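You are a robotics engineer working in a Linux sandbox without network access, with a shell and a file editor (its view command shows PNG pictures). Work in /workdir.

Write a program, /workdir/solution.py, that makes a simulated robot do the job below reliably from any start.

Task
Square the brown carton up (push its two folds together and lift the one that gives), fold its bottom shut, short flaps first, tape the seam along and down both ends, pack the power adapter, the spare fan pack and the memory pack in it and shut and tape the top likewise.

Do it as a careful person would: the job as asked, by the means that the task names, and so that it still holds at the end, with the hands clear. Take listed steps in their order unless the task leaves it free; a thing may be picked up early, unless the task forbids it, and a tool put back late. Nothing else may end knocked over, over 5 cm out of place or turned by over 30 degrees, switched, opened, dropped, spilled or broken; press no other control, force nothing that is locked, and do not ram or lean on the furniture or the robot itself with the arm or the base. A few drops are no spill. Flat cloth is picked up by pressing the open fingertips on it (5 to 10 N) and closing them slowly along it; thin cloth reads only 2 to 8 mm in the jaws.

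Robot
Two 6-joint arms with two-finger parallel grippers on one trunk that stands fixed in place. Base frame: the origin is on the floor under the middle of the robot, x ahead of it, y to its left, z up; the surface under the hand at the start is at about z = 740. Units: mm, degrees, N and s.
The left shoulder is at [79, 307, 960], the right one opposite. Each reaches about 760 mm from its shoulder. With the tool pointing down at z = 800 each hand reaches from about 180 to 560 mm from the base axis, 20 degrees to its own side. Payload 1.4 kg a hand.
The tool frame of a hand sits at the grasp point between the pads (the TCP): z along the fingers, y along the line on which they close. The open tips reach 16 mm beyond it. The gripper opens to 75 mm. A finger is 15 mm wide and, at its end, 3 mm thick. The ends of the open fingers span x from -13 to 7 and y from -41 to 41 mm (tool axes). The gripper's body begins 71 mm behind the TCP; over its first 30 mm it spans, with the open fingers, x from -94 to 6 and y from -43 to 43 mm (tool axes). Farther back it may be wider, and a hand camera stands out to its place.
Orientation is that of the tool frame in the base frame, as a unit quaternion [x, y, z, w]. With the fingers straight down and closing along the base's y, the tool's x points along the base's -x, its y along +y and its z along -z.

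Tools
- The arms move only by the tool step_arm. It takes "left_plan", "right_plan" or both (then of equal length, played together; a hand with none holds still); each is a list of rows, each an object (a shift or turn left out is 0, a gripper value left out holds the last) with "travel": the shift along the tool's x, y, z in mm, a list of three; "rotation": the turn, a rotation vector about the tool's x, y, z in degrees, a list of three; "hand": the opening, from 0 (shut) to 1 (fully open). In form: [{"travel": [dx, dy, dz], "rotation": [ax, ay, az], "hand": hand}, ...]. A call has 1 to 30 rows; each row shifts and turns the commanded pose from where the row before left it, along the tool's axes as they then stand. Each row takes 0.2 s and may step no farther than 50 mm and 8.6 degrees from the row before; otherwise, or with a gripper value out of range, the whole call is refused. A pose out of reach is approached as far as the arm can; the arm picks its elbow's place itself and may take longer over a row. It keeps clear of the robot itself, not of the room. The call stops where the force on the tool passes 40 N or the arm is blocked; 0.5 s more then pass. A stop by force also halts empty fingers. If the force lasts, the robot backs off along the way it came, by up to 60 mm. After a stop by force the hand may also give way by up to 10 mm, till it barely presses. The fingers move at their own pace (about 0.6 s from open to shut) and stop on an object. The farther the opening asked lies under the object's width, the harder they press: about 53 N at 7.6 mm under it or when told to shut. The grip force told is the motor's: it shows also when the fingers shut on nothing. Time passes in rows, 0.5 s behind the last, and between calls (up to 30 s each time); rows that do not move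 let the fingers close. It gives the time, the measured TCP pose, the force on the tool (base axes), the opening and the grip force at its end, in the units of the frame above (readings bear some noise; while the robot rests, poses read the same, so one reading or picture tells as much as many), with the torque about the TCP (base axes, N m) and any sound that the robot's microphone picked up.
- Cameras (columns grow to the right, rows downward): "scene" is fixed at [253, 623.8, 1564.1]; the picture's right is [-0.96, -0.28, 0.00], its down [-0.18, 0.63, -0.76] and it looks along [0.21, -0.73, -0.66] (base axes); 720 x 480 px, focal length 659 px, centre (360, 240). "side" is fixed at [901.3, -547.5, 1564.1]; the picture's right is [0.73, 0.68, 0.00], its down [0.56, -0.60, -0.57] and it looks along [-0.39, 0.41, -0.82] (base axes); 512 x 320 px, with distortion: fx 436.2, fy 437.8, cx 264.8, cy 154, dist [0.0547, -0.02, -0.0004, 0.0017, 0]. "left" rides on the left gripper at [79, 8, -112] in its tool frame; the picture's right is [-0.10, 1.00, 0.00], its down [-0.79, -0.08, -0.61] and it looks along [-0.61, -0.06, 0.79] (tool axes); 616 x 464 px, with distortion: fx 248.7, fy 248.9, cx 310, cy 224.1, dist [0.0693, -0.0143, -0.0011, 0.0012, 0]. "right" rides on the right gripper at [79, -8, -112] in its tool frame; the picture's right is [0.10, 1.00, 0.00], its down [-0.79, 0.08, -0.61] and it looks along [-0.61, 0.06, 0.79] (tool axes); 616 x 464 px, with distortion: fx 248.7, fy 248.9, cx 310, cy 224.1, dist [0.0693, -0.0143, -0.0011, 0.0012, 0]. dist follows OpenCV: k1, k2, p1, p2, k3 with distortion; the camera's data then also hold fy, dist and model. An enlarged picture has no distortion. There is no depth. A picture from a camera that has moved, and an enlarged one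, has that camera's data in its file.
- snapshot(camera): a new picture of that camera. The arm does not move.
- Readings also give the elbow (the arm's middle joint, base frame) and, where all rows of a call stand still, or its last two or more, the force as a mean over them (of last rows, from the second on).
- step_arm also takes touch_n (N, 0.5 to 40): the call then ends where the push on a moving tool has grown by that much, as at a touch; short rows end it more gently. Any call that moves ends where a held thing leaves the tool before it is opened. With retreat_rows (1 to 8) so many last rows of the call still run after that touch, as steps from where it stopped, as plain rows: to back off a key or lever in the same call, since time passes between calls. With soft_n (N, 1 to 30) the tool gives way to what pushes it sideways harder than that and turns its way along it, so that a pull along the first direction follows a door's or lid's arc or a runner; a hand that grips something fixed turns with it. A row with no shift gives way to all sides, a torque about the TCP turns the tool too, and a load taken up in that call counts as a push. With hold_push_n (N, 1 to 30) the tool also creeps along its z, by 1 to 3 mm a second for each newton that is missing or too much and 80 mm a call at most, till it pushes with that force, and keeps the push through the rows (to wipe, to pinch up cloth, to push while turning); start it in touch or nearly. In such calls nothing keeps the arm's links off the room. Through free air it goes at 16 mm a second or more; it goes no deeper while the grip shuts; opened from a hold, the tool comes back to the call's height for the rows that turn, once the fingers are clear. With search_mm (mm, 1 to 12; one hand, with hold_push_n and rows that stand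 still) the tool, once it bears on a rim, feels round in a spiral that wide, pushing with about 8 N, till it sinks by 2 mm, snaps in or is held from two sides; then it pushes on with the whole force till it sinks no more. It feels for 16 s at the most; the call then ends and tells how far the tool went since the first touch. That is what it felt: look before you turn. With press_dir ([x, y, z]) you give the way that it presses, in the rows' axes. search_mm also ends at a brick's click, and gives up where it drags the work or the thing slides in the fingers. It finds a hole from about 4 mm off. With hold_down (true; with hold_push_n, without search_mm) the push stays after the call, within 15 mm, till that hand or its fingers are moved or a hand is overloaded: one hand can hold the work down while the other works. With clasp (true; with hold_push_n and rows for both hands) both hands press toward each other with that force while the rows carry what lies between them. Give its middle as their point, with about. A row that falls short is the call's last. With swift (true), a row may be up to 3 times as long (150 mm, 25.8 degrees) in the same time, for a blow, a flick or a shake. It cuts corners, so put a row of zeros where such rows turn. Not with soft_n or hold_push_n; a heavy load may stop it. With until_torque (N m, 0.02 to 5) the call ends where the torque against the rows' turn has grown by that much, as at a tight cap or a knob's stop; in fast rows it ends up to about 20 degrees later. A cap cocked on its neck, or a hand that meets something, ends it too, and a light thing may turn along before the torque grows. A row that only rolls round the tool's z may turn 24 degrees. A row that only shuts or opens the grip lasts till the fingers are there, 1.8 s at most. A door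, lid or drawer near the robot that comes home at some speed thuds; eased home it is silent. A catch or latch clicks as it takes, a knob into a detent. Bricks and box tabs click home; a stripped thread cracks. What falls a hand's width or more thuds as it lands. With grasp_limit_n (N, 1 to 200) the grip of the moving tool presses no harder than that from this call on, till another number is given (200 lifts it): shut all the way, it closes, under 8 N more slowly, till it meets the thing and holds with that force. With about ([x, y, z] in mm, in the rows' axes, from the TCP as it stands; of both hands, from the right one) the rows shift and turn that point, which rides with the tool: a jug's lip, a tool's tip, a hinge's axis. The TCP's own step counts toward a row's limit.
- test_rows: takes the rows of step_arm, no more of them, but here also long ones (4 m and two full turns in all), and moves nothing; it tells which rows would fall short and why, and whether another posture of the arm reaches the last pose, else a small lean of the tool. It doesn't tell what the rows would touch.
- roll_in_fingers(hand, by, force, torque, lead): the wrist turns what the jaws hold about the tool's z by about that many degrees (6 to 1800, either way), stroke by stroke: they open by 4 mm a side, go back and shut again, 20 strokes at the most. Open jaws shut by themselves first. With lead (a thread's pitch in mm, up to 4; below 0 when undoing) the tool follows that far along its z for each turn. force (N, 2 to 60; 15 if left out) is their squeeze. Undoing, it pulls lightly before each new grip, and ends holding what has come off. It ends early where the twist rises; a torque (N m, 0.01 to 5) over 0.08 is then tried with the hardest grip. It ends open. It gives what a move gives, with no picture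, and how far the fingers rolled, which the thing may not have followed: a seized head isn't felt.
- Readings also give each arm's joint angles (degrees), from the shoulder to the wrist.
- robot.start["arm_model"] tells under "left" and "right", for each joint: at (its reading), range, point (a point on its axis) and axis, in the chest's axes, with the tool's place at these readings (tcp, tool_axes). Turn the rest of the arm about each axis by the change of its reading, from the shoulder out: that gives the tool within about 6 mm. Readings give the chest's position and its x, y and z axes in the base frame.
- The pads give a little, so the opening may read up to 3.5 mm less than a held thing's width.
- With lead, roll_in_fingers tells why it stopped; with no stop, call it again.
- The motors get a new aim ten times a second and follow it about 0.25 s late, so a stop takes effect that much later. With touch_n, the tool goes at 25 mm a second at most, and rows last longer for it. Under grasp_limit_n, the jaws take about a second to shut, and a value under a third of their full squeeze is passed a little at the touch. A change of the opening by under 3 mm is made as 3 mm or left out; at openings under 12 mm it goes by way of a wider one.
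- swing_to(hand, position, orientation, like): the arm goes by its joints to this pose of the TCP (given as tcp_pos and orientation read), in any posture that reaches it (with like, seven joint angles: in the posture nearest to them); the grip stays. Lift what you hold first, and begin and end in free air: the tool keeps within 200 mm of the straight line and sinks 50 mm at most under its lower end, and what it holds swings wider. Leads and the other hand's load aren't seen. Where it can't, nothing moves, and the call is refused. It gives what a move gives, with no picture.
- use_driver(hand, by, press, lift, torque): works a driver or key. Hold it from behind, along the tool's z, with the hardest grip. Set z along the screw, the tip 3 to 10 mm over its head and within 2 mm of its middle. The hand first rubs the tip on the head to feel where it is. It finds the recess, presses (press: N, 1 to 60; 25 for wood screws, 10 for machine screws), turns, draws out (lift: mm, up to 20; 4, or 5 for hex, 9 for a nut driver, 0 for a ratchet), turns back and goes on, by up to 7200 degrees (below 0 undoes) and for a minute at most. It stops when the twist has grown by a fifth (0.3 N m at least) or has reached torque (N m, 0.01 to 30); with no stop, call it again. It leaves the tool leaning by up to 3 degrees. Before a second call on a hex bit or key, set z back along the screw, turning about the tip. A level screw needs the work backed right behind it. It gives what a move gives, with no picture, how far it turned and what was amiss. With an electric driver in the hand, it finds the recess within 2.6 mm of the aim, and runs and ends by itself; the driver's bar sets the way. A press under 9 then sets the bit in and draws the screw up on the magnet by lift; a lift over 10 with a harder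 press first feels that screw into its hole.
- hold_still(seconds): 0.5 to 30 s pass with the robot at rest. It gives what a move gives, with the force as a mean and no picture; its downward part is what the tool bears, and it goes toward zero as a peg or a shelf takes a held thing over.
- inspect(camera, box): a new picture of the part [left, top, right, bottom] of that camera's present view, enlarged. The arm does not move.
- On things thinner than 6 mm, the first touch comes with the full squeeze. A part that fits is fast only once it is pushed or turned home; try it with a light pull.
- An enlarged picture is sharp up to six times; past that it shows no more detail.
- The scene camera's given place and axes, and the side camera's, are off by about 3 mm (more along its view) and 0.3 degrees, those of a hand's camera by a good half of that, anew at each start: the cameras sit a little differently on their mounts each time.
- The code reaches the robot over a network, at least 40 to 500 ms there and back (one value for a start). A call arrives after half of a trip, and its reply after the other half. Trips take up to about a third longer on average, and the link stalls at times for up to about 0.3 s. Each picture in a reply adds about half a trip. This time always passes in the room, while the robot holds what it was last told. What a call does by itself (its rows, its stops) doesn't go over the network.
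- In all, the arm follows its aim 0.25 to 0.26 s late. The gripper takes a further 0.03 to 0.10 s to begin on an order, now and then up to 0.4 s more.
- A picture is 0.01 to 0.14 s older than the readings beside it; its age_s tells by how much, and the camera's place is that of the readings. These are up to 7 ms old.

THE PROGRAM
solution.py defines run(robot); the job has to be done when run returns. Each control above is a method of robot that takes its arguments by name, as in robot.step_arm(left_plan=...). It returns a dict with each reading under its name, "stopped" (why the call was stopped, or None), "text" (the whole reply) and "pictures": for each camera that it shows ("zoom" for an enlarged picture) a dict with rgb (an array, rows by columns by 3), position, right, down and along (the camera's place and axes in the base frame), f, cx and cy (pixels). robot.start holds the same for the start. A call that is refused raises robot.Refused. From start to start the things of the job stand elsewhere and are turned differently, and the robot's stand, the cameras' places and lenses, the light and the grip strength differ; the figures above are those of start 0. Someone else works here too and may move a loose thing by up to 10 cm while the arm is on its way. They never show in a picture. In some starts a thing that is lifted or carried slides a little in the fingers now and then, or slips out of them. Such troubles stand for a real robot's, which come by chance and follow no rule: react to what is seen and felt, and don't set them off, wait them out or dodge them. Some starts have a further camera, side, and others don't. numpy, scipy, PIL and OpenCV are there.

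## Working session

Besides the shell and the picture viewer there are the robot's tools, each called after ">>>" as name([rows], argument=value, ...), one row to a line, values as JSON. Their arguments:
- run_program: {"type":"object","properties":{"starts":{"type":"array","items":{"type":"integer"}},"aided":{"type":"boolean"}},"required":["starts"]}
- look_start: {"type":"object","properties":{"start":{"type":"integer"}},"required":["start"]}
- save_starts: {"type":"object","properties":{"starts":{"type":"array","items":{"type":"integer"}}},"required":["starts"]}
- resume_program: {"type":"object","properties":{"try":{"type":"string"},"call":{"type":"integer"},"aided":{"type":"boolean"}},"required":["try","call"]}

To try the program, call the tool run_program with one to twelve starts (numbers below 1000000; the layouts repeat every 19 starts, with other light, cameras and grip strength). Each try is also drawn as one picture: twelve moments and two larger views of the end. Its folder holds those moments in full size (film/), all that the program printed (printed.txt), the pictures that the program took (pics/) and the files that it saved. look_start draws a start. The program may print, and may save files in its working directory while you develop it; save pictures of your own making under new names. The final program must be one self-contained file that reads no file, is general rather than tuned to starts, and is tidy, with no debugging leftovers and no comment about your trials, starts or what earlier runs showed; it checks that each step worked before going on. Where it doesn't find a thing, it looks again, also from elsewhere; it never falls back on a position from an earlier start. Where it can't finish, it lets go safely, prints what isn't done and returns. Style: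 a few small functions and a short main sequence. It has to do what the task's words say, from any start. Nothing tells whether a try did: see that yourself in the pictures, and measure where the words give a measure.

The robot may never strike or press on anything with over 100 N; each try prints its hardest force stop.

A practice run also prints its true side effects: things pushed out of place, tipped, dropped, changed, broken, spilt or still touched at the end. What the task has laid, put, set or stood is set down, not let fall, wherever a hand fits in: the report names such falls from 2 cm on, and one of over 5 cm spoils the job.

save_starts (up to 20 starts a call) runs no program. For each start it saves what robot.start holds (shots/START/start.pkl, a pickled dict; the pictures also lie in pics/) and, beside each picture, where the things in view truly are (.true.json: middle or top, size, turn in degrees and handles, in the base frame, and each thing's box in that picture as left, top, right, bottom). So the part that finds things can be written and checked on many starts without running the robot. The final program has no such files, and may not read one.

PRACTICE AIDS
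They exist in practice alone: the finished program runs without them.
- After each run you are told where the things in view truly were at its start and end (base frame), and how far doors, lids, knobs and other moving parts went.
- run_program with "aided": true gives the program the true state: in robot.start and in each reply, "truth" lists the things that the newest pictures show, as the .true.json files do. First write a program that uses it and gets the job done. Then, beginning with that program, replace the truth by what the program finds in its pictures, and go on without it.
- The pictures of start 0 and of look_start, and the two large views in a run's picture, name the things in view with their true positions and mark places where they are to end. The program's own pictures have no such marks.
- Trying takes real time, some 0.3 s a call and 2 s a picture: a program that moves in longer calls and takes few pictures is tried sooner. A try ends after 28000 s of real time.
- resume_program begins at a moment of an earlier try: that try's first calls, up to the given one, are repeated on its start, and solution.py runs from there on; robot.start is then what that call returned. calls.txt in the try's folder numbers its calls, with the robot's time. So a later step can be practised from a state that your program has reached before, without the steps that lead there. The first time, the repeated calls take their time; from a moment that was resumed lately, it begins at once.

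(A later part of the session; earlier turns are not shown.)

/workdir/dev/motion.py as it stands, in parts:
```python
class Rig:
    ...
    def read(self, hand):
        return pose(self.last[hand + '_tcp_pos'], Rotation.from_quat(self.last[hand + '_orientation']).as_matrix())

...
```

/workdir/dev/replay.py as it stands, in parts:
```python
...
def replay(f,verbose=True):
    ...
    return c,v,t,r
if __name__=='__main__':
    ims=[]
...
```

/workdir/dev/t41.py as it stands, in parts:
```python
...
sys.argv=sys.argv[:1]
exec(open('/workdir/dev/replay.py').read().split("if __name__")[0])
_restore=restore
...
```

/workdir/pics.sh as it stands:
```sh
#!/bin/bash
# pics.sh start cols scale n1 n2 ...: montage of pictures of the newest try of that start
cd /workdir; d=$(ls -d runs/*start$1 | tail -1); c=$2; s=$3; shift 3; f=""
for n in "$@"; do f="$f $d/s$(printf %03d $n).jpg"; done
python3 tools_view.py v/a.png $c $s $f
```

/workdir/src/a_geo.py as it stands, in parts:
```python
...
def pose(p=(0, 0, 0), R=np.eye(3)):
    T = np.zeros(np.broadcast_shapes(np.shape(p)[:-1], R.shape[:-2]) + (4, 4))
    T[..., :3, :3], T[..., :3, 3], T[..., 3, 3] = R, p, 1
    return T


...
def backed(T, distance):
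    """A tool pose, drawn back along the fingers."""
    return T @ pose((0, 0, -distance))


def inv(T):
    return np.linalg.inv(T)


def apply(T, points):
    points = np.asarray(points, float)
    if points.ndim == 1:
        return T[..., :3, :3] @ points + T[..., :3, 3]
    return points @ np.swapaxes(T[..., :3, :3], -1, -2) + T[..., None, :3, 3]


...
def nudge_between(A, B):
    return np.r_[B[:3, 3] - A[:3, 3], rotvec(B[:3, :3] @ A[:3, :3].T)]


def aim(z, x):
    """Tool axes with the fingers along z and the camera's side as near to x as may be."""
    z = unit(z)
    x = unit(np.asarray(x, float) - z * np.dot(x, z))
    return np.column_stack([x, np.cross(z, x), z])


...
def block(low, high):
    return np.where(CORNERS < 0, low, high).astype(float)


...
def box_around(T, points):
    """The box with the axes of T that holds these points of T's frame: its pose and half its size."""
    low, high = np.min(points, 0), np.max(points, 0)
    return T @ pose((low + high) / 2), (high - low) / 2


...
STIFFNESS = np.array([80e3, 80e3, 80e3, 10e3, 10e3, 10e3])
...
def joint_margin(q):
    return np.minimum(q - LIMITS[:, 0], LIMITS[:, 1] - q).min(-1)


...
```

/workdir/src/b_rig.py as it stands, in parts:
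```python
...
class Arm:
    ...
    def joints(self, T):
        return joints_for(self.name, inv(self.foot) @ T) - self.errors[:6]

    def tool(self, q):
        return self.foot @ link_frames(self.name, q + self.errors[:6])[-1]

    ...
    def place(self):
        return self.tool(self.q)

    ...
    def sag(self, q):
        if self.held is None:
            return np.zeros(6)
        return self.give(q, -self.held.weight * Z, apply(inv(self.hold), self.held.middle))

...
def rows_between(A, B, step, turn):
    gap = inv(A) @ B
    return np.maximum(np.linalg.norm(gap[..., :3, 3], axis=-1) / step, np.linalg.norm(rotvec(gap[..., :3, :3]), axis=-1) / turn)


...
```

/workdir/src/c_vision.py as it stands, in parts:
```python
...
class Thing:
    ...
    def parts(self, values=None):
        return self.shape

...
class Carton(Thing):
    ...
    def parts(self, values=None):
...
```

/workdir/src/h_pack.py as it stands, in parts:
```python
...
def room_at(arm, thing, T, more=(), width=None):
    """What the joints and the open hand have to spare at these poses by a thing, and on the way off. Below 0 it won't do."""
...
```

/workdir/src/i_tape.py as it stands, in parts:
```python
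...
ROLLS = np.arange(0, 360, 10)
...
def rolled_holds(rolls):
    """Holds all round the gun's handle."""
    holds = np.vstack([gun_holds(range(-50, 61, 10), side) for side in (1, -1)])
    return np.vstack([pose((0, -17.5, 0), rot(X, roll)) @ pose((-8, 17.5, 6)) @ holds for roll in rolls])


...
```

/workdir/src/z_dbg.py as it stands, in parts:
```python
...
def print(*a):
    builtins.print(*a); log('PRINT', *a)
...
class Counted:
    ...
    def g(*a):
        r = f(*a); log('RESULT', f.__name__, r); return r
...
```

```bash
cd /workdir && cat dev/x9.py; echo ----; cat dev/x2.py; echo ----; grep -h "is not gripped" runs/*/log.txt | sort | uniq -c | sort -rn | head; grep -l "pack is not gripped\|adapter is not gripped" runs/*/log.txt runs/*/printed.txt; sed -n 1,126p src/b_rig.py
```

```text
exec(open('/workdir/dev/x2.py').read())
def revive(robot, f):
    cell = Cell(Counted(robot)); restore(cell, pickle.load(open(f, 'rb'))); cell.last = robot.start
    for a in cell.arms.values(): a.was_told(a.reading)
    return cell
def run(robot):
    if robot.start['time'] < 200:
        cell = revive(robot, '/workdir/runs/108_start150/cp_surveyed.pkl'); cell.stage = 'surveyed'
        p = cell.packs[0]; p.place = lying_at(p, 510, 5, 70); find(cell.left, p, 280)
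    else:
        cell = revive(robot, '/workdir/runs/108_start154/cp_taped.pkl'); cell.stage = 'taped'
        c = cell.carton; c.place = flat_pose(439, -116, 826, 110) @ pose((0, 74, 0), rot(X, -90))
    steps(cell, *[(n, lambda c, s=s: doing(c, *s[1:])) for n, s in zip(LABELS, STEPS)][:9])
----

def doing(cell, step, *a):
    if not attempt(cell, step, *a): raise RuntimeError('gave up')
    log('STATE', against_truth(cell.carton))
LABELS = 'surveyed room standing shut taped turned pack1 pack2 packed shut2 taped2'.split()
def run(robot):
    steps(begin(robot), *[(n, lambda c, s=s: doing(c, *s[1:])) for n, s in zip(LABELS, STEPS)], ('home', lambda c: doing(c, return_gun)), ('end', withdraw))
----
      6 TROUBLE the flap is not gripped < stand_up turn_over doing steps <module>
      6 PRINT Trouble: the flap is not gripped.
      5 TROUBLE the power adapter is not gripped < take park make_room doing steps
      5 PRINT Trouble: the power adapter is not gripped.
      1 TROUBLE the tape gun is not gripped < take take_gun tape doing steps
      1 PRINT Trouble: the tape gun is not gripped.
      1 <run_path>.Trouble: the power adapter is not gripped
      1     raise Trouble(f'the {thing.name} is not gripped')
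runs/066_start0/log.txt
runs/111_start160/log.txt
runs/103_start133/printed.txt
runs/107_start151/printed.txt
runs/111_start160/printed.txt


# ---------------------------------------------------------------- moving

class Arm:
    """One arm. Its poses are true ones: the errors of its readings, as far as the pictures have shown them, are taken off.

    The errors are the offsets of its joints (6), the lean (2) and shift (3) of its foot, and the seat of its camera (6)."""

    SPREAD = (0.6, 0.7, 0.6, 2.5, 1.2, 2.5, 0.4, 0.5, 3, 3, 3, 1.5, 1.5, 1.5, 0.2, 0.2, 0.2)
    PLAY = np.r_[0.15, 0.15, 0.15, 0.3, 0.3, 0.6, np.zeros(11)]

    def __init__(self, cell, name):
        self.cell, self.name = cell, name
        self.errors = np.r_[0, 1.0, 0.4, 0, 0, 0, 0, -1.1, np.zeros(9)]
        self.foot = self.foot_for(self.errors)
        self.held, self.hold, self.source, self.pressing = None, None, None, False
        self.was_told(self.reading)

    def foot_for(self, errors):
        home, lean = pose((340, 280 * SIDE[self.name], 960), DOWN), pose(R=from_rotvec((errors[6], errors[7], 0)))
        bent = lean @ link_frames(self.name, joints_for(self.name, home) + errors[:6])[-1]
        return pose(errors[8:11] + home[:3, 3] - bent[:3, 3]) @ lean

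    def correct(self, change):
        self.errors = self.errors + change
        self.foot = self.foot_for(self.errors)

    def camera(self, given, errors):
        """True pose of the hand's camera, from the one given with its picture."""
        tool = self.foot_for(errors) @ link_frames(self.name, self.q + errors[:6])[-1]
        return tool @ nudged(inv(self.reading) @ given, errors[11:])

    def joints(self, T):
        return joints_for(self.name, inv(self.foot) @ T) - self.errors[:6]

    def tool(self, q):
        return self.foot @ link_frames(self.name, q + self.errors[:6])[-1]

    @property
    def reading(self):
        last = self.cell.last
        return pose(last[self.name + '_tcp_pos'], Rotation.from_quat(last[self.name + '_orientation']).as_matrix())

    @property
    def q(self):
        return joints_for(self.name, self.reading)

    @property
    def place(self):
        return self.tool(self.q)

    @property
    def aim(self):
        return self.tool(self.order)

    @property
    def tip(self):
        return apply(self.place, (0, 0, 16))

    @property
    def width(self):
        return self.cell.last[self.name + '_gripper_width']

    @property
    def force(self):
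        return np.array(self.cell.last[self.name + '_wrist_force'])

    @property
    def other(self):
        return self.cell.arms[OTHER[self.name]]

    def give(self, q, force, point):
        """How far the soft joints give way to a force at a point of the tool."""
        at = apply(link_frames(self.name, q)[-1], point)
        return np.degrees(joint_torques(self.name, q, at, np.asarray(force, float)) / STIFFNESS)

    def sag(self, q):
        if self.held is None:
            return np.zeros(6)
        return self.give(q, -self.held.weight * Z, apply(inv(self.hold), self.held.middle))

    def pushing(self, T, force, point=(0, 0, 0)):
        """The aim with which the tool, held up at T, pushes with this force."""
        q = self.joints(T)
        return self.tool(q + self.give(q, force, point))

    def was_told(self, T):
        """Note the aim that the robot has for this arm, in terms of its readings."""
        q = joints_for(self.name, T)
        self.sent, self.order = T, q + self.sag(q)

    def aims(self, path):
        """The poses to tell the robot for a path of joint angles, beginning with the one that it has."""
        return np.array([self.sent] + [link_frames(self.name, q - self.sag(q))[-1] for q in path])

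    def move(self, *poses, width=None, **options):
        self.cell.move({self: poses}, widths={self: width}, **options)

    def stay(self, rows=3, width=None, **options):
        self.cell.play({self: np.tile(self.order, (rows, 1))}, {self: width}, **options)

    def go(self, T, width=None):
        """Go to T by a free way."""
        self.cell.play({self: paced(self, route(self, self.joints(T)))}, {self: width})

    def anchor(self):
        """Tell the robot the noted aim outright. As rows only tell steps, an error in that aim would last and grow with the way."""
        robot = self.cell.robot
        with contextlib.suppress(robot.Refused):
            self.cell.last = robot.swing_to(hand=self.name, position=self.sent[:3, 3].tolist(), like=self.cell.last[self.name + '_joint angles'],
                                            orientation=Rotation.from_matrix(self.sent[:3, :3]).as_quat().tolist())

    def hold_down(self, force):
        self.pressing = True
        self.stay(15, hold_push_n=force, press_dir=(self.reading[:3, :3].T @ -Z).tolist(), hold_down=True)

    def lift_off(self, *poses):
        """Leave a hold_down. The robot has shifted the aim by itself; the force tells by how much."""
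        wrench = np.r_[self.force, 1000 * np.array(self.cell.last[self.name + '_torque'])]
        bend = np.degrees(joint_torques(self.name, self.q, self.reading[:3, 3], wrench[:3], wrench[3:]) / STIFFNESS)
        self.was_told(link_frames(self.name, self.q - bend)[-1])
        self.pressing = False
        self.move(*poses)
        self.was_told(self.reading)
```

```bash
cd /workdir && grep -n "TROUBLE\|CHECKPOINT\|MOVED" runs/111_start165/log.txt; cat src/i_tape.py
```

```text
28:CHECKPOINT surveyed 34 t 59.2
43:CHECKPOINT room 52 t 90.5
72:CHECKPOINT standing 89 t 172.1
122:CHECKPOINT shut 155 t 325.1
208:CHECKPOINT taped 245 t 525.2
236:CHECKPOINT turned 278 t 596.8
255:CHECKPOINT pack1 299 t 644.0
274:CHECKPOINT pack2 319 t 687.5
293:CHECKPOINT packed 340 t 730.1
331:CHECKPOINT shut2 387 t 839.7
341:TROUBLE the tape gun slipped out of the right hand < lose_hold go approach hold_long_flaps tape
343:MOVED red tape gun 680,-363,806 -> 696,-379,795 in move call 403 404
357:TROUBLE the tape gun slipped out of the right hand < lose_hold go right_gun return_gun take_gun tape
370:TROUBLE a move was stopped: stopped in row 16 (right hand): the arm was blocked; the commanded pose is now the measure < take right_gun return_gun take_gun
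381:MOVED red tape gun 740,-534,786 -> 747,-544,770 in go call 461 471
390:TROUBLE a move was stopped: stopped in row 16 (right hand): the arm was blocked; the commanded pose is now the measure < take right_gun return_gun take_gun
409:TROUBLE a move was stopped: stopped in row 16 (right hand): the arm was blocked; the commanded pose is now the measure < take right_gun return_gun take_gun
415:TROUBLE a move was stopped: stopped in row 3 (right hand): the arm was blocked; the commanded pose is now the measured < put put_back draw_back withdraw
419:TROUBLE a move was stopped: stopped in row 3 (right hand): the arm was blocked; the commanded pose is now the measured < put put_back draw_back withdraw
426:MOVED red tape gun 756,-546,771 -> 752,-536,802 in move call 523 524
428:MOVED red tape gun 752,-536,802 -> 758,-553,772 in go call 524 525
438:TROUBLE a move was stopped: stopped in row 16 (right hand): the arm was blocked; the commanded pose is now the measure < take right_gun return_gun take_gun
443:TROUBLE a move was stopped: stopped in row 12 (right hand): the arm was blocked; the commanded pose is now the measure < draw_back withdraw doing
449:MOVED red tape gun 793,-571,805 -> 788,-566,784 in stay call 552 553
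451:MOVED red tape gun 788,-566,784 -> 780,-558,807 in move call 553 554
454:MOVED red tape gun 780,-558,807 -> 690,-536,791 in go call 555 565
574:CHECKPOINT taped2 700 t 1483.2
589:CHECKPOINT home 716 t 1509.9
592:CHECKPOINT end 722 t 1521.0


# ---------------------------------------------------------------- taping

def gun_holds(leans, side):
    return np.array([tip_at((-50, -17.5, -14), aim((sin(a), 0, -cos(a)), side * X)) for a in leans])


WORKING_HOLD = gun_holds([18], 1)
TURNING_HOLDS = np.vstack([gun_holds((25, 15, 33, 40), -1), gun_holds((18, 5, 30), 1)])
ROLLS = np.arange(0, 360, 10)
LAYING_TILTS = [rot(Y, min(21 * sin(roll), 0)) @ rot(X, roll) for roll in (0, -12, 12, -25, 25, -40, 40, -55, -90, -100, 180)]


def rolled_holds(rolls):
    """Holds all round the gun's handle."""
    holds = np.vstack([gun_holds(range(-50, 61, 10), side) for side in (1, -1)])
    return np.vstack([pose((0, -17.5, 0), rot(X, roll)) @ pose((-8, 17.5, 6)) @ holds for roll in rolls])


def laying(cell, holds):
    """Which of these holds, the earlier the better, can lay the gun on the board with its hub most nearly upward, and where."""
    arm, gun, home = cell.right, cell.gun, cell.gun_home
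    x, y, turn = (a.ravel() for a in np.meshgrid((-100, -60, -20), (0, 50, 100), range(-180, 180, 20)))
    for tilt in LAYING_TILTS:
        places = lying_at(gun, home[0, 3] + x, home[1, 3] + y, heading(home) + turn, tilt)
        T = places[:, None] @ holds
        room = np.minimum(joint_margin(arm.joints(np.array([T, backed(T, 60)]))).min(0) - 4, room_round(gun, places)[:, None] - 15)
        if (room > 0).any():
            room[room > 0] = np.minimum(room[room > 0], room_at(arm, gun, T[room > 0], cell.obstacles()[:1], 58))
        if (room > 0).any():
            score = np.minimum(room, 10) - 1000 * (room <= 0) - (np.abs(turn) + 2 * x - y)[:, None] / 20 - np.arange(len(holds)) / 5
            k, best = np.unravel_index(score.argmax(), score.shape)
            return best, places[k]
    return None, None


def right_gun(cell):
    """Take the fallen gun by its handle and roll it toward its proper side. Let go aslant, it sinks down on that side.

    The jaws may meet the handle askew: they turn it till its nearest faces lie between them."""
    arm, gun, grips, seats = cell.right, cell.gun, rolled_holds(ROLLS), rolled_holds(90 * np.round(ROLLS / 90))
    ground = box_around(np.eye(4), block((0, -2000, 0), (2000, 2000, apply(gun.place, np.vstack(gun.parts()))[:, 2].min() - 3)))
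    T = gun.place @ grips
    room = np.minimum(room_at(arm, gun, T, [ground, box_around(gun.place, gun.parts()[0])], 58), joint_margin(arm.joints(backed(T, 60))) - 4)
    order = np.argsort(rows_between(grips, seats, 100, 4) - np.minimum(room, 10))
    order = order[room[order] > np.clip(room.max() - 5, -4, 2)][:150]
    best, place = laying(cell, seats[order])
    if place is None:
        shove(gun, lambda places: -np.linalg.norm(places[:, :3, 3] - cell.gun_home[:3, 3] + 120 * X, axis=1))
        return
    take(arm, gun, lambda: grips[order[best]], 58, 23, 200, backed)
    arm.carry(gun, seats[order[best]])
    arm.move(raised(arm.aim, 45), step=12)
    arm.go(raised(place @ arm.hold, 50))
    put(arm, place, 70, backed)
    gun.fall(place)


def shift_gun(cell, place):
    """Lay the gun in another place, or as far toward it as the wrist can turn it at one go, or else wherever the hand can."""
    arm, gun = cell.right, cell.gun
    for share in (1, 0.7, 0.4):
        goal = between(gun.place, place, share)
        if np.minimum(room_at(arm, gun, gun.place @ TURNING_HOLDS), room_at(arm, gun, goal @ TURNING_HOLDS)).max() > 2:
            take(arm, gun, lambda: best_hold(arm, gun, TURNING_HOLDS, gun.place, goal), 55, 23, 200)
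            put(arm, goal, 55)
            return
    right_gun(cell)


def handy_place(cell):
    """The nearest place for the gun from which the right hand can take it in the hold for taping."""
    arm, gun, here = cell.right, cell.gun, cell.gun.place
    x, y, turn = (a.ravel() for a in np.meshgrid(np.arange(-120, 31, 15), np.arange(-40, 61, 20), np.arange(0, 91, 6)))
    places = flat_pose(here[0, 3] + x, here[1, 3] + y, here[2, 3], heading(here) + turn)
    skin = apply(places, gun.skin())
    gaps = np.min([box_gap(skin, box).min(-1) for box in cell.obstacles(but=[gun])[1:]], 0)
    room = np.minimum(room_at(arm, gun, places @ WORKING_HOLD[0]), np.max([room_at(arm, gun, places @ hold) for hold in TURNING_HOLDS], 0))
    cost = np.hypot(x, y) + turn + 15 * np.maximum(10 - room, 0) + 5 * np.maximum(60 - gaps, 0) + 500 * ~cell.on_board(places[:, :3, 3], 70)
    return places[cost.argmin()]


def take_gun(cell):
    arm, gun = cell.right, cell.gun
    if gun.fallen:
        return_gun(cell)
    find(arm, gun, 300)
    if cell.gun_home is None:
        cell.gun_home = gun.place
    if room_at(arm, gun, gun.place @ WORKING_HOLD).max() < 2:
        shift_gun(cell, handy_place(cell))
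        find(arm, gun, 300)
    take(arm, gun, lambda: best_hold(arm, gun, WORKING_HOLD, gun.place), 55, 23, 200)
    arm.move(raised(arm.aim, 45), step=12)


def roller_at(arm, point, nose, force=(0, 0, 0)):
    """The aim with which the gun's roller pushes at a point of the carton's frame, with the gun's nose down by an angle."""
    C, R = arm.cell.carton.place, rot(Z, 180) @ rot(Y, nose) @ rot(X, 90)
    return arm.pushing(C @ pose(point - R @ ROLLER, R) @ arm.hold, C[:3, :3] @ force, apply(inv(arm.hold), ROLLER))


def hold_long_flaps(cell):
    """The left fingers straddle the seam near its end and press both long flaps shut. The gun waits by the other end."""
    arm, R = cell.left, aim((-1, 0, -1.2), -Z)
    approach(cell.carton, 72, lambda: {arm: at(arm, R, (70, 0, 145)), cell.right: roller_at(cell.right, (-170, 0, 27 if cell.carton.floored else 5), 96)})
    if not check_hold(cell.right):
        cell.gun.fallen = True
        raise Trouble('the tape gun has slid in the jaws')
    arm.move(at(arm, R, (68, 0, 95)), at(arm, R, (68, 0, 70), (0, 0, -4)), step=10)
    arm.move(*[at(arm, R, (68, 0, 52), (0, 0, -5))] * 3, step=6, width=42)
    arm.hold_down(16)
    if not 41 < tip_height(arm) < 59:
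        raise Trouble('the long flaps do not shut')


def flattest_nose(arm):
    """The gun goes down the left end as nearly level as the robot's pole lets the wrist behind it."""
    for nose in range(24, 37, 2):
        middles, radii = arm.balls(arm.joints(roller_at(arm, (133, 0, 30), nose)))
        if (box_gap(middles, box_around(np.eye(4), POLE)) - radii).min() > 12:
            break
    return nose


def lay_tape(cell):
    """Roll the tape up the right end, along the seam and down the left end, and cut it there.

    Once the tape sticks, the gun cannot leave before the cut, so it goes on after a stop."""
    left, right, aside = cell.left, cell.right, 0.0
    low, flat = -3 if cell.carton.floored else -18, flattest_nose(right)

    def roll(*legs):
        nonlocal aside
        for x, z, nose, push, press in legs:
            try:
                right.move(roller_at(right, (x, aside, z), nose, (push, 0, -press)), step=5, turn=3)
            except Trouble:
                if right.held is None:
                    raise
            off = apply(inv(cell.carton.place) @ right.place @ inv(right.hold), ROLLER)[1]
            aside = np.clip(aside - 0.6 * off, -12, 12)
    roll((-150, low, 96, 0, 0), (-136, low, 96, 0, 0), (-123, low, 96, 4, 0), (-123, 18, 96, 5, 0), (-123, 43, 96, 5, 0), (-125, 50, 96, 0, 0),
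         (-122, 66, 88, 0, 0), (-104, 66, 80, 0, 0), (-102, 58, 76, 0, 5), (-80, 58, 71, 1, 8), (-55, 58, 66, 1, 8))
    R = aim((-0.62, 0.7, -0.35), -Z)
    left.lift_off(at(left, aim((-1, 0, -1.2), -Z), (100, -20, 90)))
    left.move(at(left, R, (80, -90, 90)), width=0)
    left.move(at(left, R, (68, -58, 70)), at(left, R, (68, -56, 47), (0, 0, -4)), step=10)
    left.hold_down(12)
    roll(*[(x, 58, 60 - x / 10, 1.5, 8) for x in (-25, 5, 35, 65, 95)], (108, 58, 46, 1, 4), (135, 44, 43, 0, 0), (133, 30, 38, 0, 0), (133, 30, flat, 0, 0),
         (122, 30, flat, -4, 0), (122, 10, flat, -4, 0), *[(123, low - 3, nose, -3.5, 0) for nose in (flat, 42, 60)], (160, low, 58, 0, 0))
    left.lift_off(at(left, R, (75, -110, 100)))


def tape_shows(arm):
    """Whether the tape stands out from the card on this hand's half of the seam and down that end."""
    carton, end, shown = arm.cell.carton, SIDE[arm.name], np.zeros(2, bool)
    spots = np.array([[(end * x, 0, 47.5) for x in (10, 50, 90)], [(end * 113.5, 0, z) for z in (35, 27, 19)]])
    for aside in (0, 0.8, -0.8):
        view = find(arm, carton, 310, carton.place[:3, :3] @ (-1.5 * end, aside, -1), 3 * SURE, (80 * end, 0, 20))
        pixels = np.array([view.project(apply(carton.place, spots + y * Y)) for y in (-42, -9, 9, 42)])
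        tints = np.log(sample(view.rgb, pixels) + 8)
        contrast = np.linalg.norm(tints[1] + tints[2] - tints[0] - tints[3], axis=-1) / 2 * sample(view.inside, pixels).min(0)
        shown |= np.median(contrast, 1) > 0.13
        if shown.all():
            break
    rest(arm)
    return shown.all() and min(carton.values[3:5]) > 80


def tape(cell):
    left, right, carton = cell.left, cell.right, cell.carton
    for _ in range(3):
        if min(carton.values[3:5]) > 80 and tape_shows(right) and tape_shows(left):
            return
        shut_flaps(cell)
        recentre(cell)
        rest(left)
        take_gun(cell)
        hold_long_flaps(cell)
        expect_flaps(carton, (90, 90, 90, 90))
        lay_tape(cell)
        rest(left)
        right.move(roller_at(right, (170, 0, 110), 60), step=15, turn=4)
        put_back(right)
        look_at_flaps(cell)
    raise Trouble('the tape does not hold')


def return_gun(cell):
    gun = cell.gun
    for _ in range(7):
        find(cell.right, gun, 300)
        if gun.fallen:
            find(cell.right, gun, 300, (0.7, 0.4, -1))
        if gun.place[2, 2] < 0.98 or not cell.on_board(gun.place[:3, 3], 70):
            right_gun(cell)
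        elif gun.offset(cell.gun_home, gun.values) > 25:
            shift_gun(cell, cell.gun_home)
        else:
            gun.fallen = False
            return
    raise Trouble('the tape gun is not back in its place')
```

```bash
cd /workdir && sed -n 341,470p runs/111_start165/log.txt | cut -c1-210; cat runs/111_start165/printed.txt | tail -20
```

```text
TROUBLE the tape gun slipped out of the right hand < lose_hold go approach hold_long_flaps tape
PRINT Trouble: the tape gun slipped out of the right hand.
MOVED red tape gun 680,-363,806 -> 696,-379,795 in move call 403 404
[404] l 78,-1,219 F0,0,0 w72 | 422,-114,795 y133 t0 -2,91,89,53,49
[405] r -244,9,304 F1,0,-2 | 422,-114,795 y133 t0 -2,91,89,53,49
see112 left carton 0.95/102 d1.6 err -3,-1,-1,0 T -2,91,89,53,49 E -2,92,85,51,48
see113 right tape gun 0.89/100 d2.3 err -4,0,2 0.5 tilt 92/90 h -5,-1,1 g0
see114 right tape gun 0.97/101 d2.2 err -5,-2,1 1.1 tilt 92/90 h -5,-2,1 g0
see115 scene tape gun 0.84/102 d2.3 err -6,-1,1 1.1 tilt 92/90 h -6,-1,1 g0
see116 right tape gun 0.76/70 d3.2 err -6,-1,2 1.1 tilt 92/90 h -6,-1,2 g0
[424] r -433,16,5 F2,1,1 w58 | 422,-114,795 y133 t0 -2,?,89,?,?
[425] r -437,-20,-2 F0,0,-1 w58 | 422,-114,795 y133 t0 -2,?,89,?,?
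[426] r -437,-21,-4 F0,1,0 w22 | 422,-114,795 y133 t0 -2,?,89,?,?
[427] r -269,-6,121 F-1,-1,-6 w22 | 422,-114,795 y133 t0 -2,?,89,53,?
[428] r -268,-10,168 F0,0,-5 w22 | 422,-114,795 y133 t0 -2,?,89,53,49
      [429] stopped in row 12 (right hand): the held thing left the tool; the commanded pose is now the measured one
TROUBLE the tape gun slipped out of the right hand < lose_hold go right_gun return_gun take_gun tape
PRINT Trouble: the tape gun slipped out of the right hand.
[430] l 466,-256,257 F1,1,-2 w72 | 
[431] r -486,103,196 F0,0,-1 | 
see117 left carton 0.98/178 d1.5 err -3,0,-1,-1 T -2,91,89,53,49 E -3,92,86,52,48
see118 right tape gun 0.99/134 d3.2 err -6,-2,3 1.0 tilt 10/4 h -3,-2,-2 g0
see119 right tape gun 0.83/132 d3.1 err -6,-1,1 1.0 tilt 8/4 h -3,-2,-3 g0
see120 scene tape gun 0.82/33 d4.5 err -6,0,1 0.4 tilt 8/4 h -4,-1,-3 g0
see121 right tape gun 0.67/105 d2.1 err -5,0,2 0.8 tilt 8/4 h -2,-1,-1 g0
[449] r -534,109,-4 F3,1,1 w58 | 
[450] r -568,99,-15 F6,2,3 w58 | 
[451] r -567,100,-19 F2,1,1 w40 | 
      [452] stopped in row 16 (right hand): the arm was blocked; the commanded pose is now the measured one
TROUBLE a move was stopped: stopped in row 16 (right hand): the arm was blocked; the commanded pose is now the measure < take right_gun return_gun take_gun
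[452] r -547,-98,-8 F2,0,0 w40 | 
PRINT Trouble: a move was stopped: stopped in row 16 (right hand): the arm was blocked; the commanded pose is now the measured one.
[453] l 467,-254,258 F0,1,-2 w72 | 
[454] r -529,-94,97 F-2,0,-3 w40 | 
[456] r -554,-102,50 F3,1,-3 w40 | 
[457] r -557,-103,39 F6,3,-2 w40 | 
[458] r -568,99,-18 F0,0,0 w40 | 
[459] r -573,98,-6 F0,1,2 w70 | 
[460] r -562,102,22 F-2,-1,-3 w70 | 
see122 left carton 0.98/176 d1.5 err -2,0,0,-1 T -2,91,89,52,49 E -3,92,86,51,48
MOVED red tape gun 740,-534,786 -> 747,-544,770 in go call 461 471
see123 right tape gun 0.91/136 d2.4 err -4,-1,7 -0.7 tilt 0/3 h -4,-1,6 g0
see124 right tape gun 0.84/121 d2.5 err -5,-2,6 -0.2 tilt 0/3 h -4,-2,6 g0
see125 scene tape gun 0.80/35 d3.7 err -6,0,6 -1.2 tilt 0/3 h -7,0,6 g0
see126 right tape gun NO
[478] r -536,114,0 F4,1,2 w58 | 
[479] r -571,104,-13 F5,1,2 w58 | 
[480] r -569,105,-20 F1,1,0 w36 | 
      [481] stopped in row 16 (right hand): the arm was blocked; the commanded pose is now the measured one
TROUBLE a move was stopped: stopped in row 16 (right hand): the arm was blocked; the commanded pose is now the measure < take right_gun return_gun take_gun
[481] r -542,-94,-13 F0,-1,-2 w36 | 
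PRINT Trouble: a move was stopped: stopped in row 16 (right hand): the arm was blocked; the commanded pose is now the measured one.
[482] l 466,-253,258 F0,-1,-1 w72 | 
[483] r -523,-89,87 F-4,-1,-5 w36 | 
[485] r -552,-98,39 F3,1,-2 w36 | 
[486] r -554,-98,29 F1,1,-3 w36 | 
[487] r -573,103,-13 F2,1,1 w35 | 
[488] r -575,103,-5 F1,1,1 w65 | 
[489] r -574,104,57 F-3,-2,-1 w65 | 
see127 left carton 0.95/169 d1.4 err -3,0,-1,0 T -2,91,89,52,49 E -2,92,85,52,48
see128 right tape gun 0.92/134 d2.9 err -7,-1,7 -1.4 tilt 0/3 h -8,-1,6 g0
see129 right tape gun 0.94/136 d2.9 err -6,-2,6 -0.6 tilt 0/3 h -6,-2,6 g0
see130 scene tape gun 0.87/34 d3.4 err -7,1,6 -1.7 tilt 0/3 h -8,1,6 g0
see131 right tape gun NO
[507] r -543,115,-3 F5,3,2 w58 | 
[508] r -577,105,-15 F3,0,1 w58 | 
[509] r -576,105,-19 F0,0,0 w37 | 
      [510] stopped in row 16 (right hand): the arm was blocked; the commanded pose is now the measured one
TROUBLE a move was stopped: stopped in row 16 (right hand): the arm was blocked; the commanded pose is now the measure < take right_gun return_gun take_gun
[510] r -548,-94,-16 F1,0,-2 w36 | 
PRINT Trouble: a move was stopped: stopped in row 16 (right hand): the arm was blocked; the commanded pose is now the measured one.
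[511] l 465,-256,261 F1,0,-2 w72 | 
[512] r -528,-89,85 F-3,-1,-4 w36 | 
      [514] stopped in row 3 (right hand): the arm was blocked; the commanded pose is now the measured one
TROUBLE a move was stopped: stopped in row 3 (right hand): the arm was blocked; the commanded pose is now the measured < put put_back draw_back withdraw
[514] r -545,-94,-11 F0,0,-3 w36 | 
[515] r -527,-87,115 F-3,-2,-5 w35 | 
      [517] stopped in row 3 (right hand): the arm was blocked; the commanded pose is now the measured one
TROUBLE a move was stopped: stopped in row 3 (right hand): the arm was blocked; the commanded pose is now the measured < put put_back draw_back withdraw
[517] r -551,-94,7 F4,2,-4 w35 | 
[518] r -529,-88,140 F-1,-1,-5 w35 | 
[520] r -560,-99,71 F4,1,-2 w35 | 
[521] r -562,-100,59 F-2,-1,-4 w35 | 
[522] r -577,100,-13 F3,2,-1 w35 | 
[523] r -580,99,-4 F1,0,-1 w66 | 
MOVED red tape gun 756,-546,771 -> 752,-536,802 in move call 523 524
[524] r -574,100,52 F-5,-2,-3 w66 | 
MOVED red tape gun 752,-536,802 -> 758,-553,772 in go call 524 525
see132 left carton 0.96/171 d1.3 err -2,0,-1,0 T -2,91,89,52,49 E -2,92,85,52,48
see133 right tape gun 0.98/146 d2.6 err -4,-2,5 0.7 tilt 0/4 h -4,-2,2 g0
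see134 right tape gun 0.99/143 d2.3 err -4,-2,4 1.7 tilt 0/4 h -2,-2,2 g0
see135 scene tape gun 0.84/31 d3.9 err -6,1,4 -1.0 tilt 0/4 h -8,2,2 g0
see136 right tape gun NO
[542] r -554,116,-3 F0,0,0 w58 | 
[543] r -589,105,-15 F3,1,1 w58 | 
[544] r -589,104,-15 F0,0,1 w36 | 
      [545] stopped in row 16 (right hand): the arm was blocked; the commanded pose is now the measured one
TROUBLE a move was stopped: stopped in row 16 (right hand): the arm was blocked; the commanded pose is now the measure < take right_gun return_gun take_gun
[545] r -550,-93,-12 F1,0,-1 w36 | 
PRINT Trouble: a move was stopped: stopped in row 16 (right hand): the arm was blocked; the commanded pose is now the measured one.
[546] l 464,-255,261 F0,0,0 w72 | 
      [547] stopped in row 12 (right hand): the arm was blocked; the commanded pose is now the measured one
TROUBLE a move was stopped: stopped in row 12 (right hand): the arm was blocked; the commanded pose is now the measure < draw_back withdraw doing
[547] r -519,-81,22 F-1,0,-3 w34 | 
[548] r -502,-74,154 F-4,-1,-5 w34 | 
[550] r -570,-99,77 F-5,-2,-5 w34 | 
[551] r -571,-100,63 F0,0,-3 w34 | 
[552] r -603,98,15 F5,4,1 w34 | 
MOVED red tape gun 793,-571,805 -> 788,-566,784 in stay call 552 553
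[553] r -603,98,14 F0,0,-2 w64 | 
MOVED red tape gun 788,-566,784 -> 780,-558,807 in move call 553 554
[554] r -592,100,55 F1,0,-2 w64 | 
see137 left carton 0.96/169 d1.4 err -2,0,-1,0 T -2,91,89,52,49 E -2,92,84,52,48
MOVED red tape gun 780,-558,807 -> 690,-536,791 in go call 555 565
see138 right tape gun NO
see139 right tape gun 0.79/174 d1.4 err 1,0,0 -0.3 tilt 90/90 h 0,0,0 g0
see140 right tape gun 0.80/128 d2.0 err 0,0,1 -0.3 tilt 90/90 h -1,1,1 g0
see141 scene tape gun NO
see142 right tape gun 0.75/72 d9.6 err 2,-5,1 2.0 tilt 90/90 h 2,-8,0 g0
[575] r -438,133,3 F0,0,1 w58 | 422,-114,795 y133 t0 -2,?,89,52,?
[576] r -473,145,-4 F2,2,1 w58 | 
[577] r -474,146,-1 F1,1,0 w22 | 
[578] r -558,-9,109 F0,1,-5 w22 | 
[579] r -561,-6,161 F3,2,-4 w22 | 
[582] r -176,60,4 F-1,-2,-4 w22 | 422,-114,795 y133 t0 -2,91,89,52,49
[583] r -175,59,-12 F1,1,-3 w22 | 422,-114,795 y133 t0 -2,?,89,52,49
[584] r -220,258,-25 F-2,0,1 w22 | 422,-114,795 y133 t0 -2,?,89,52,49
[585] r -220,257,-25 F1,0,-1 w70 | 422,-114,795 y133 t0 -2,?,89,52,49
[586] r -216,260,30 F-1,0,-1 w70 | 422,-114,795 y133 t0 -2,91,89,52,49
see143 right tape gun 1.00/46 d19.6 err 17,76,-2 13.1 tilt 176/0 h 75,256,4 g0
Trouble: the tape gun slipped out of the right hand.
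Trouble: the tape gun slipped out of the right hand.
Trouble: a move was stopped: stopped in row 16 (right hand): the arm was blocked; the commanded pose is now the measured one.
Trouble: a move was stopped: stopped in row 16 (right hand): the arm was blocked; the commanded pose is now the measured one.
Trouble: a move was stopped: stopped in row 16 (right hand): the arm was blocked; the commanded pose is now the measured one.
Trouble: a move was stopped: stopped in row 16 (right hand): the arm was blocked; the commanded pose is now the measured one.
```

```bash
cd /workdir && sed -n 447,461p runs/111_start165/calls.txt; ./pics.sh 165 3 0.8 118 119 121 123 133 139; sed -n 185,260p src/b_rig.py
```

```text
447 974.4 s snapshot
448 974.5 s snapshot
449 975.7 s step_arm
450 977.3 s step_arm
451 979.7 s step_arm
452 984.0 s step_arm
453 986.2 s step_arm
454 989.3 s step_arm
455 990.6 s step_arm
456 991.8 s step_arm
457 993.0 s step_arm
458 994.8 s step_arm
459 996.5 s step_arm
460 998.1 s step_arm
461 999.6 s step_arm
            continue
        if not tested:
            cost += 40 * lack(*way[-2:])
            heapq.heappush(queue, (cost + length[way[-1], 1], cost, way, True))
        elif way[-1] != 1:
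            done.add(way[-1])
            for k, leg in enumerate(length[way[-1]] + 20):
                heapq.heappush(queue, (cost + leg + length[k, 1], cost + leg, way + (k,), False))
        elif max(map(lack, way, way[1:])) > 20:
            raise Trouble(f'the {arm.name} hand has no free way')
        else:
            return spots[list(way)]


def paced(arm, corners):
    """Joint angles, row by row, along a way, with a short halt at each corner."""
    path = []
    for a, b in zip(corners, corners[1:]):
        share = np.linspace(0, 1, 40)
        T = arm.tool(a + share[:, None] * (b - a))
        rows = np.r_[0, np.cumsum(rows_between(T[:-1], T[1:], *((32, 7) if arm.held is None else (20, 4.5))))]
        path += [a + s * (b - a) for s in np.interp(np.linspace(0, rows[-1], int(rows[-1]) + 2)[1:], rows, share)] + [b]


def rows_between(A, B, step, turn):
    gap = inv(A) @ B
    return np.maximum(np.linalg.norm(gap[..., :3, 3], axis=-1) / step, np.linalg.norm(rotvec(gap[..., :3, :3]), axis=-1) / turn)


def plan_for(aims, width):
    rows = [{'travel': step[:3, 3].tolist(), 'rotation': rotvec(step[:3, :3]).tolist()} for step in inv(aims[:-1]) @ aims[1:]]
    if width is not None:
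        rows[0]['hand'] = float(np.clip(width / 75, 0, 1))
    return rows
```

View /workdir/v/a.png

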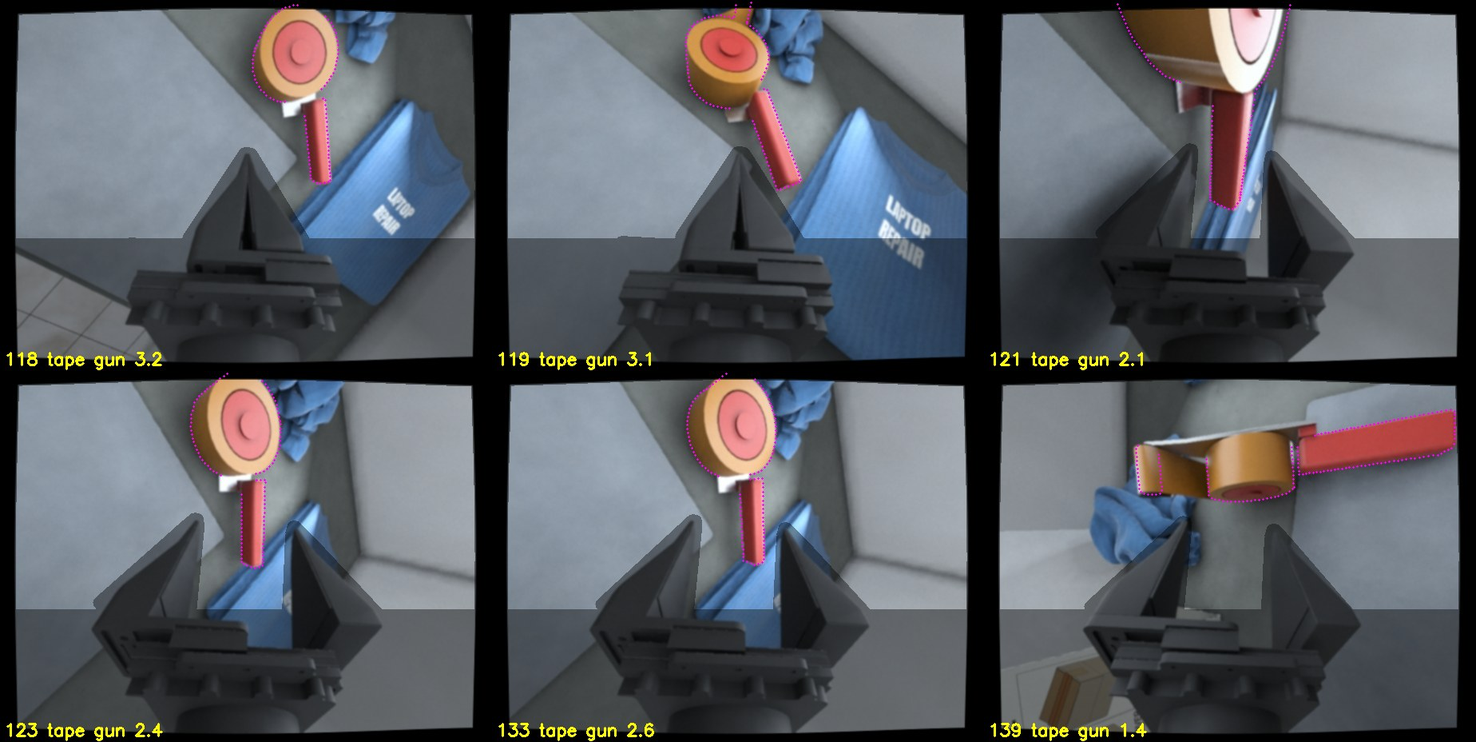

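```bash
cd /workdir && cat > dev/t47.py <<'E'
import sys; sys.argv=['x']
exec(open('/workdir/dev/replay.py').read().split("if __name__")[0])
for n in (121,126):
    c,v,t,r=replay(f'/workdir/runs/111_start165/s{n}.pkl')
    a=c.right; g=c.gun
    T=a.aim@pose((0,0,60)); hold=inv(g.place)@T
    print('gun',g.place[:3,3],'T',T[:3,3],'z',T[:3,2],'y',T[:3,1],'q',a.joints(T),'margin',joint_margin(a.joints(T)), 'weight',g.weight,g.middle)
    a.held,a.hold=g,hold; q=a.joints(T); s=a.sag(q); print('sag',s, nudge_between(T,a.tool(q+s)), nudge_between(T,a.tool(q-s)), rows_between(T,a.tool(q+s),6,4))
print(STIFFNESS)
E
OMP_NUM_THREADS=1 python3 dev/t47.py; grep -h "blocked" runs/1*/log.txt runs/09*/log.txt | grep TROUBLE | sed 's/.*(\(.*\) hand).*</\1 /' | sort | uniq -c | sort -rn
```

```text
s121 tape gun [(np.float64(0.67), 105)] 2.1 err -5,0,2 0.8 tilt 8/4 h -2,-1,-1 g0
gun [ 742.9 -539.4  771.7] T [ 716.8 -593.7  773.4] z [ 0.8 -0.5 -0.4] y [ 0.3 -0.3  0.9] q [-26.9  80.5  56.5 -25.8  94.3  94.3] margin 23.700442421489058 weight 5.2 (20, -5, -3)
sag [ 0.   2.6  1.6  6.9  1.2 -3.4] [-29.7  11.5 -72.1   2.   12.    0.6] [ 19.5  -6.6  76.3  -1.9 -11.9   0.1] 13.13357736639515
s126 tape gun [(np.float64(0.49), 76), (np.float64(0.49), 76), (np.float64(0.06), 8), (np.float64(0.12), 20), (np.float64(0.07), 8)] inf err -6,0,6 -1.2 tilt 0/3 h -7,0,6 g0
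gun [ 740.8 -542.4  772.4] T [ 720.  -600.   779.2] z [ 0.8 -0.5 -0.3] y [ 0.3 -0.2  0.9] q [-27.8  81.7  54.2 -27.1  92.2  89.7] margin 28.317097157875224 weight 5.2 (20, -5, -3)
sag [ 0.   2.6  1.6  6.7  1.1 -3.5] [-27.6  11.  -71.7   1.9  11.6   0.5] [ 17.7  -6.1  75.4  -1.9 -11.6   0.2] 12.930964438044713
[80000. 80000. 80000. 10000. 10000. 10000.]
      7 left  fold_long fold_long_flaps shut_flaps
      4 right  take right_gun return_gun take_gun
      2 right  put put_back draw_back withdraw
      1 right  roll lay_tape tape
      1 right  draw_back withdraw doing
```

```bash
cd /workdir && cat > dev/t47.py <<'E'
import sys; sys.argv=['x']
exec(open('/workdir/dev/replay.py').read().split("if __name__")[0])
for n in (119,124,134):
    c,v,t,r=replay(f'/workdir/runs/111_start165/s{n}.pkl'); cell=c
    arm, gun, grips, seats = cell.right, cell.gun, rolled_holds(ROLLS), rolled_holds(90 * np.round(ROLLS / 90))
    ground = box_around(np.eye(4), block((0, -2000, 0), (2000, 2000, apply(gun.place, np.vstack(gun.parts()))[:, 2].min() - 3)))
    T = gun.place @ grips
    room = np.minimum(room_at(arm, gun, T, [ground, box_around(gun.place, gun.parts()[0])], 58), joint_margin(arm.joints(backed(T, 60))) - 4)
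    order = np.argsort(rows_between(grips, seats, 100, 4) - np.minimum(room, 10))
    order = order[room[order] > -4]
    arm.held=gun; o=[]
    for k in order:
        arm.hold=grips[k]; q=arm.joints(T[k]); o.append(f'{ROLLS[k//22]}/{k%22}:{room[k]:.0f},s{np.linalg.norm(arm.tool(q-arm.sag(q))[:3,3]-T[k,:3,3]):.0f}')
    print(*o[:40])
    arm.held=None
E
OMP_NUM_THREADS=1 python3 dev/t47.py; cat dev/t25.py; grep -h "MOVED red\|gun slipped" runs/1*/log.txt | grep -v PRINT | head -60
```

```text
s119 tape gun [(np.float64(0.83), 132)] 3.1 err -6,-1,1 1.0 tilt 8/4 h -3,-2,-3 g0
320/20:-2,s80 320/21:-2,s79 330/12:-3,s76 330/0:-3,s75 330/13:-3,s77 330/14:-3,s75 340/0:-1,s77 340/1:-1,s76 340/2:-1,s73 340/14:-1,s74 340/15:-2,s75 340/3:-2,s68 340/16:-2,s73 340/17:-2,s69
s124 tape gun [(np.float64(0.84), 121)] 2.5 err -5,-2,6 -0.2 tilt 0/3 h -4,-2,6 g0
310/19:-3,s78 320/10:-3,s76 310/20:-3,s74 310/18:-3,s80 310/21:-3,s68 320/11:-3,s77 320/12:-3,s74 320/21:-1,s76 330/0:-2,s72 330/12:-2,s74 320/20:-2,s78 330/13:-2,s75 330/14:-2,s73 330/15:-3,s68
s134 tape gun [(np.float64(0.99), 143)] 2.3 err -4,-2,4 1.7 tilt 0/4 h -2,-2,2 g0
310/19:-3,s78 320/10:-3,s78 310/18:-3,s81 320/11:-3,s77 320/12:-3,s74
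"""t25.py: righting a fallen gun on the ideal robot, from random places"""
import sys; args=sys.argv[1:]; sys.argv=['x']
exec(open('/workdir/dev/t9.py').read().split('_parking=parking')[0])
check_hold=lambda a:True
_put=put
def put(arm,place,width,away=raised):
    hold=arm.hold; _put(arm,place,width,away); t=np.degrees(np.arccos(min(place[2,2],1))); c=arm.cell
    c.notes+=f' [{"roll" if away is backed else "shift"} {t:.0f} y{heading(place):.0f} h{np.degrees(np.arctan2(hold[1,2],-hold[2,2])):.0f}]'
    c.next=lying_at(c.gun,*place[:2,3],heading(place),np.eye(3) if t<65 else Gun.RESTS[2] if t<120 else Gun.RESTS[1])
_shove=shove
def shove(p,*a):
    P=p.place; _shove(p,*a); c=p.cell; d=0.65*(p.place[:2,3]-P[:2,3]); c.next=nudged(P,np.r_[d,0,0,0,c.dice.normal(0,10)+0.3*((heading(p.place)-heading(P)+180)%360-180)]); c.notes+=f' S{d[0]:.0f},{d[1]:.0f}'
def one(k):
    r=np.random.default_rng(k); s=k%19; c=ideal_cell(s); c.notes=''; c.next=None
    survey(c); c.gun_home=c.gun.place; c.carton.values=np.r_[0,90,87,52,50,np.zeros(4)]; c.carton.place=station(c); c.packs=[]
    see=c.see
    def see2(view,thing,near=None,reach=0):
        if thing is c.gun and c.next is not None: thing.place,c.next=c.next,None
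        return see(view,thing)
    c.see=see2
    a=r.choice([0,0,1,1,2,3,4])
    while True:
        P=lying_at(c.gun,c.board.place[0,3]+r.uniform(-120,240),r.uniform(-520,0),r.uniform(-180,180),Gun.RESTS[a])
        if box_gap(apply(P,c.gun.skin()),c.carton.box()).min()>5: break
    c.gun.place=P; c.gun.fallen=True; t0=time.time()
    try:
        try: return_gun(c)
        except Trouble: c.notes+=' T'; return_gun(c)
        e='OK'
    except Trouble as x: e=f'{x} {[f.name for f in traceback.extract_tb(x.__traceback__)[2:5]]}'
    h=apply(P,(-50,-18,0))
    return f'{k} a{a} handle {h[0]:.0f},{h[1]:.0f} y{heading(P):.0f}{c.notes} {e} {time.time()-t0:.0f}s'
if __name__=='__main__':
    import multiprocessing as mp
    with mp.Pool(2) as p:
        for r in p.imap(one,list(map(int,args)) if args else range(40)): print(r)
TROUBLE the tape gun slipped out of the right hand < lose_hold go approach hold_long_flaps tape
TROUBLE the tape gun slipped out of the right hand < lose_hold go approach hold_long_flaps tape
TROUBLE the tape gun slipped out of the right hand < lose_hold go approach hold_long_flaps tape
TROUBLE the tape gun slipped out of the right hand < lose_hold go approach hold_long_flaps tape
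TROUBLE the tape gun slipped out of the right hand < lose_hold go approach hold_long_flaps tape
TROUBLE the tape gun slipped out of the right hand < lose_hold go put_back tape doing
TROUBLE the tape gun slipped out of the right hand < lose_hold go approach hold_long_flaps tape
MOVED red tape gun 553,-567,777 -> 552,-596,777 in move call 60 62
MOVED red tape gun 552,-596,777 -> 533,-633,777 in move call 71 72
TROUBLE the tape gun slipped out of the right hand < lose_hold go approach hold_long_flaps tape
TROUBLE the tape gun slipped out of the right hand < lose_hold go put_back tape doing
TROUBLE the tape gun slipped out of the right hand < lose_hold go approach hold_long_flaps tape
MOVED red tape gun 680,-363,806 -> 696,-379,795 in move call 403 404
TROUBLE the tape gun slipped out of the right hand < lose_hold go right_gun return_gun take_gun tape
MOVED red tape gun 740,-534,786 -> 747,-544,770 in go call 461 471
MOVED red tape gun 756,-546,771 -> 752,-536,802 in move call 523 524
MOVED red tape gun 752,-536,802 -> 758,-553,772 in go call 524 525
MOVED red tape gun 793,-571,805 -> 788,-566,784 in stay call 552 553
MOVED red tape gun 788,-566,784 -> 780,-558,807 in move call 553 554
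MOVED red tape gun 780,-558,807 -> 690,-536,791 in go call 555 565
```

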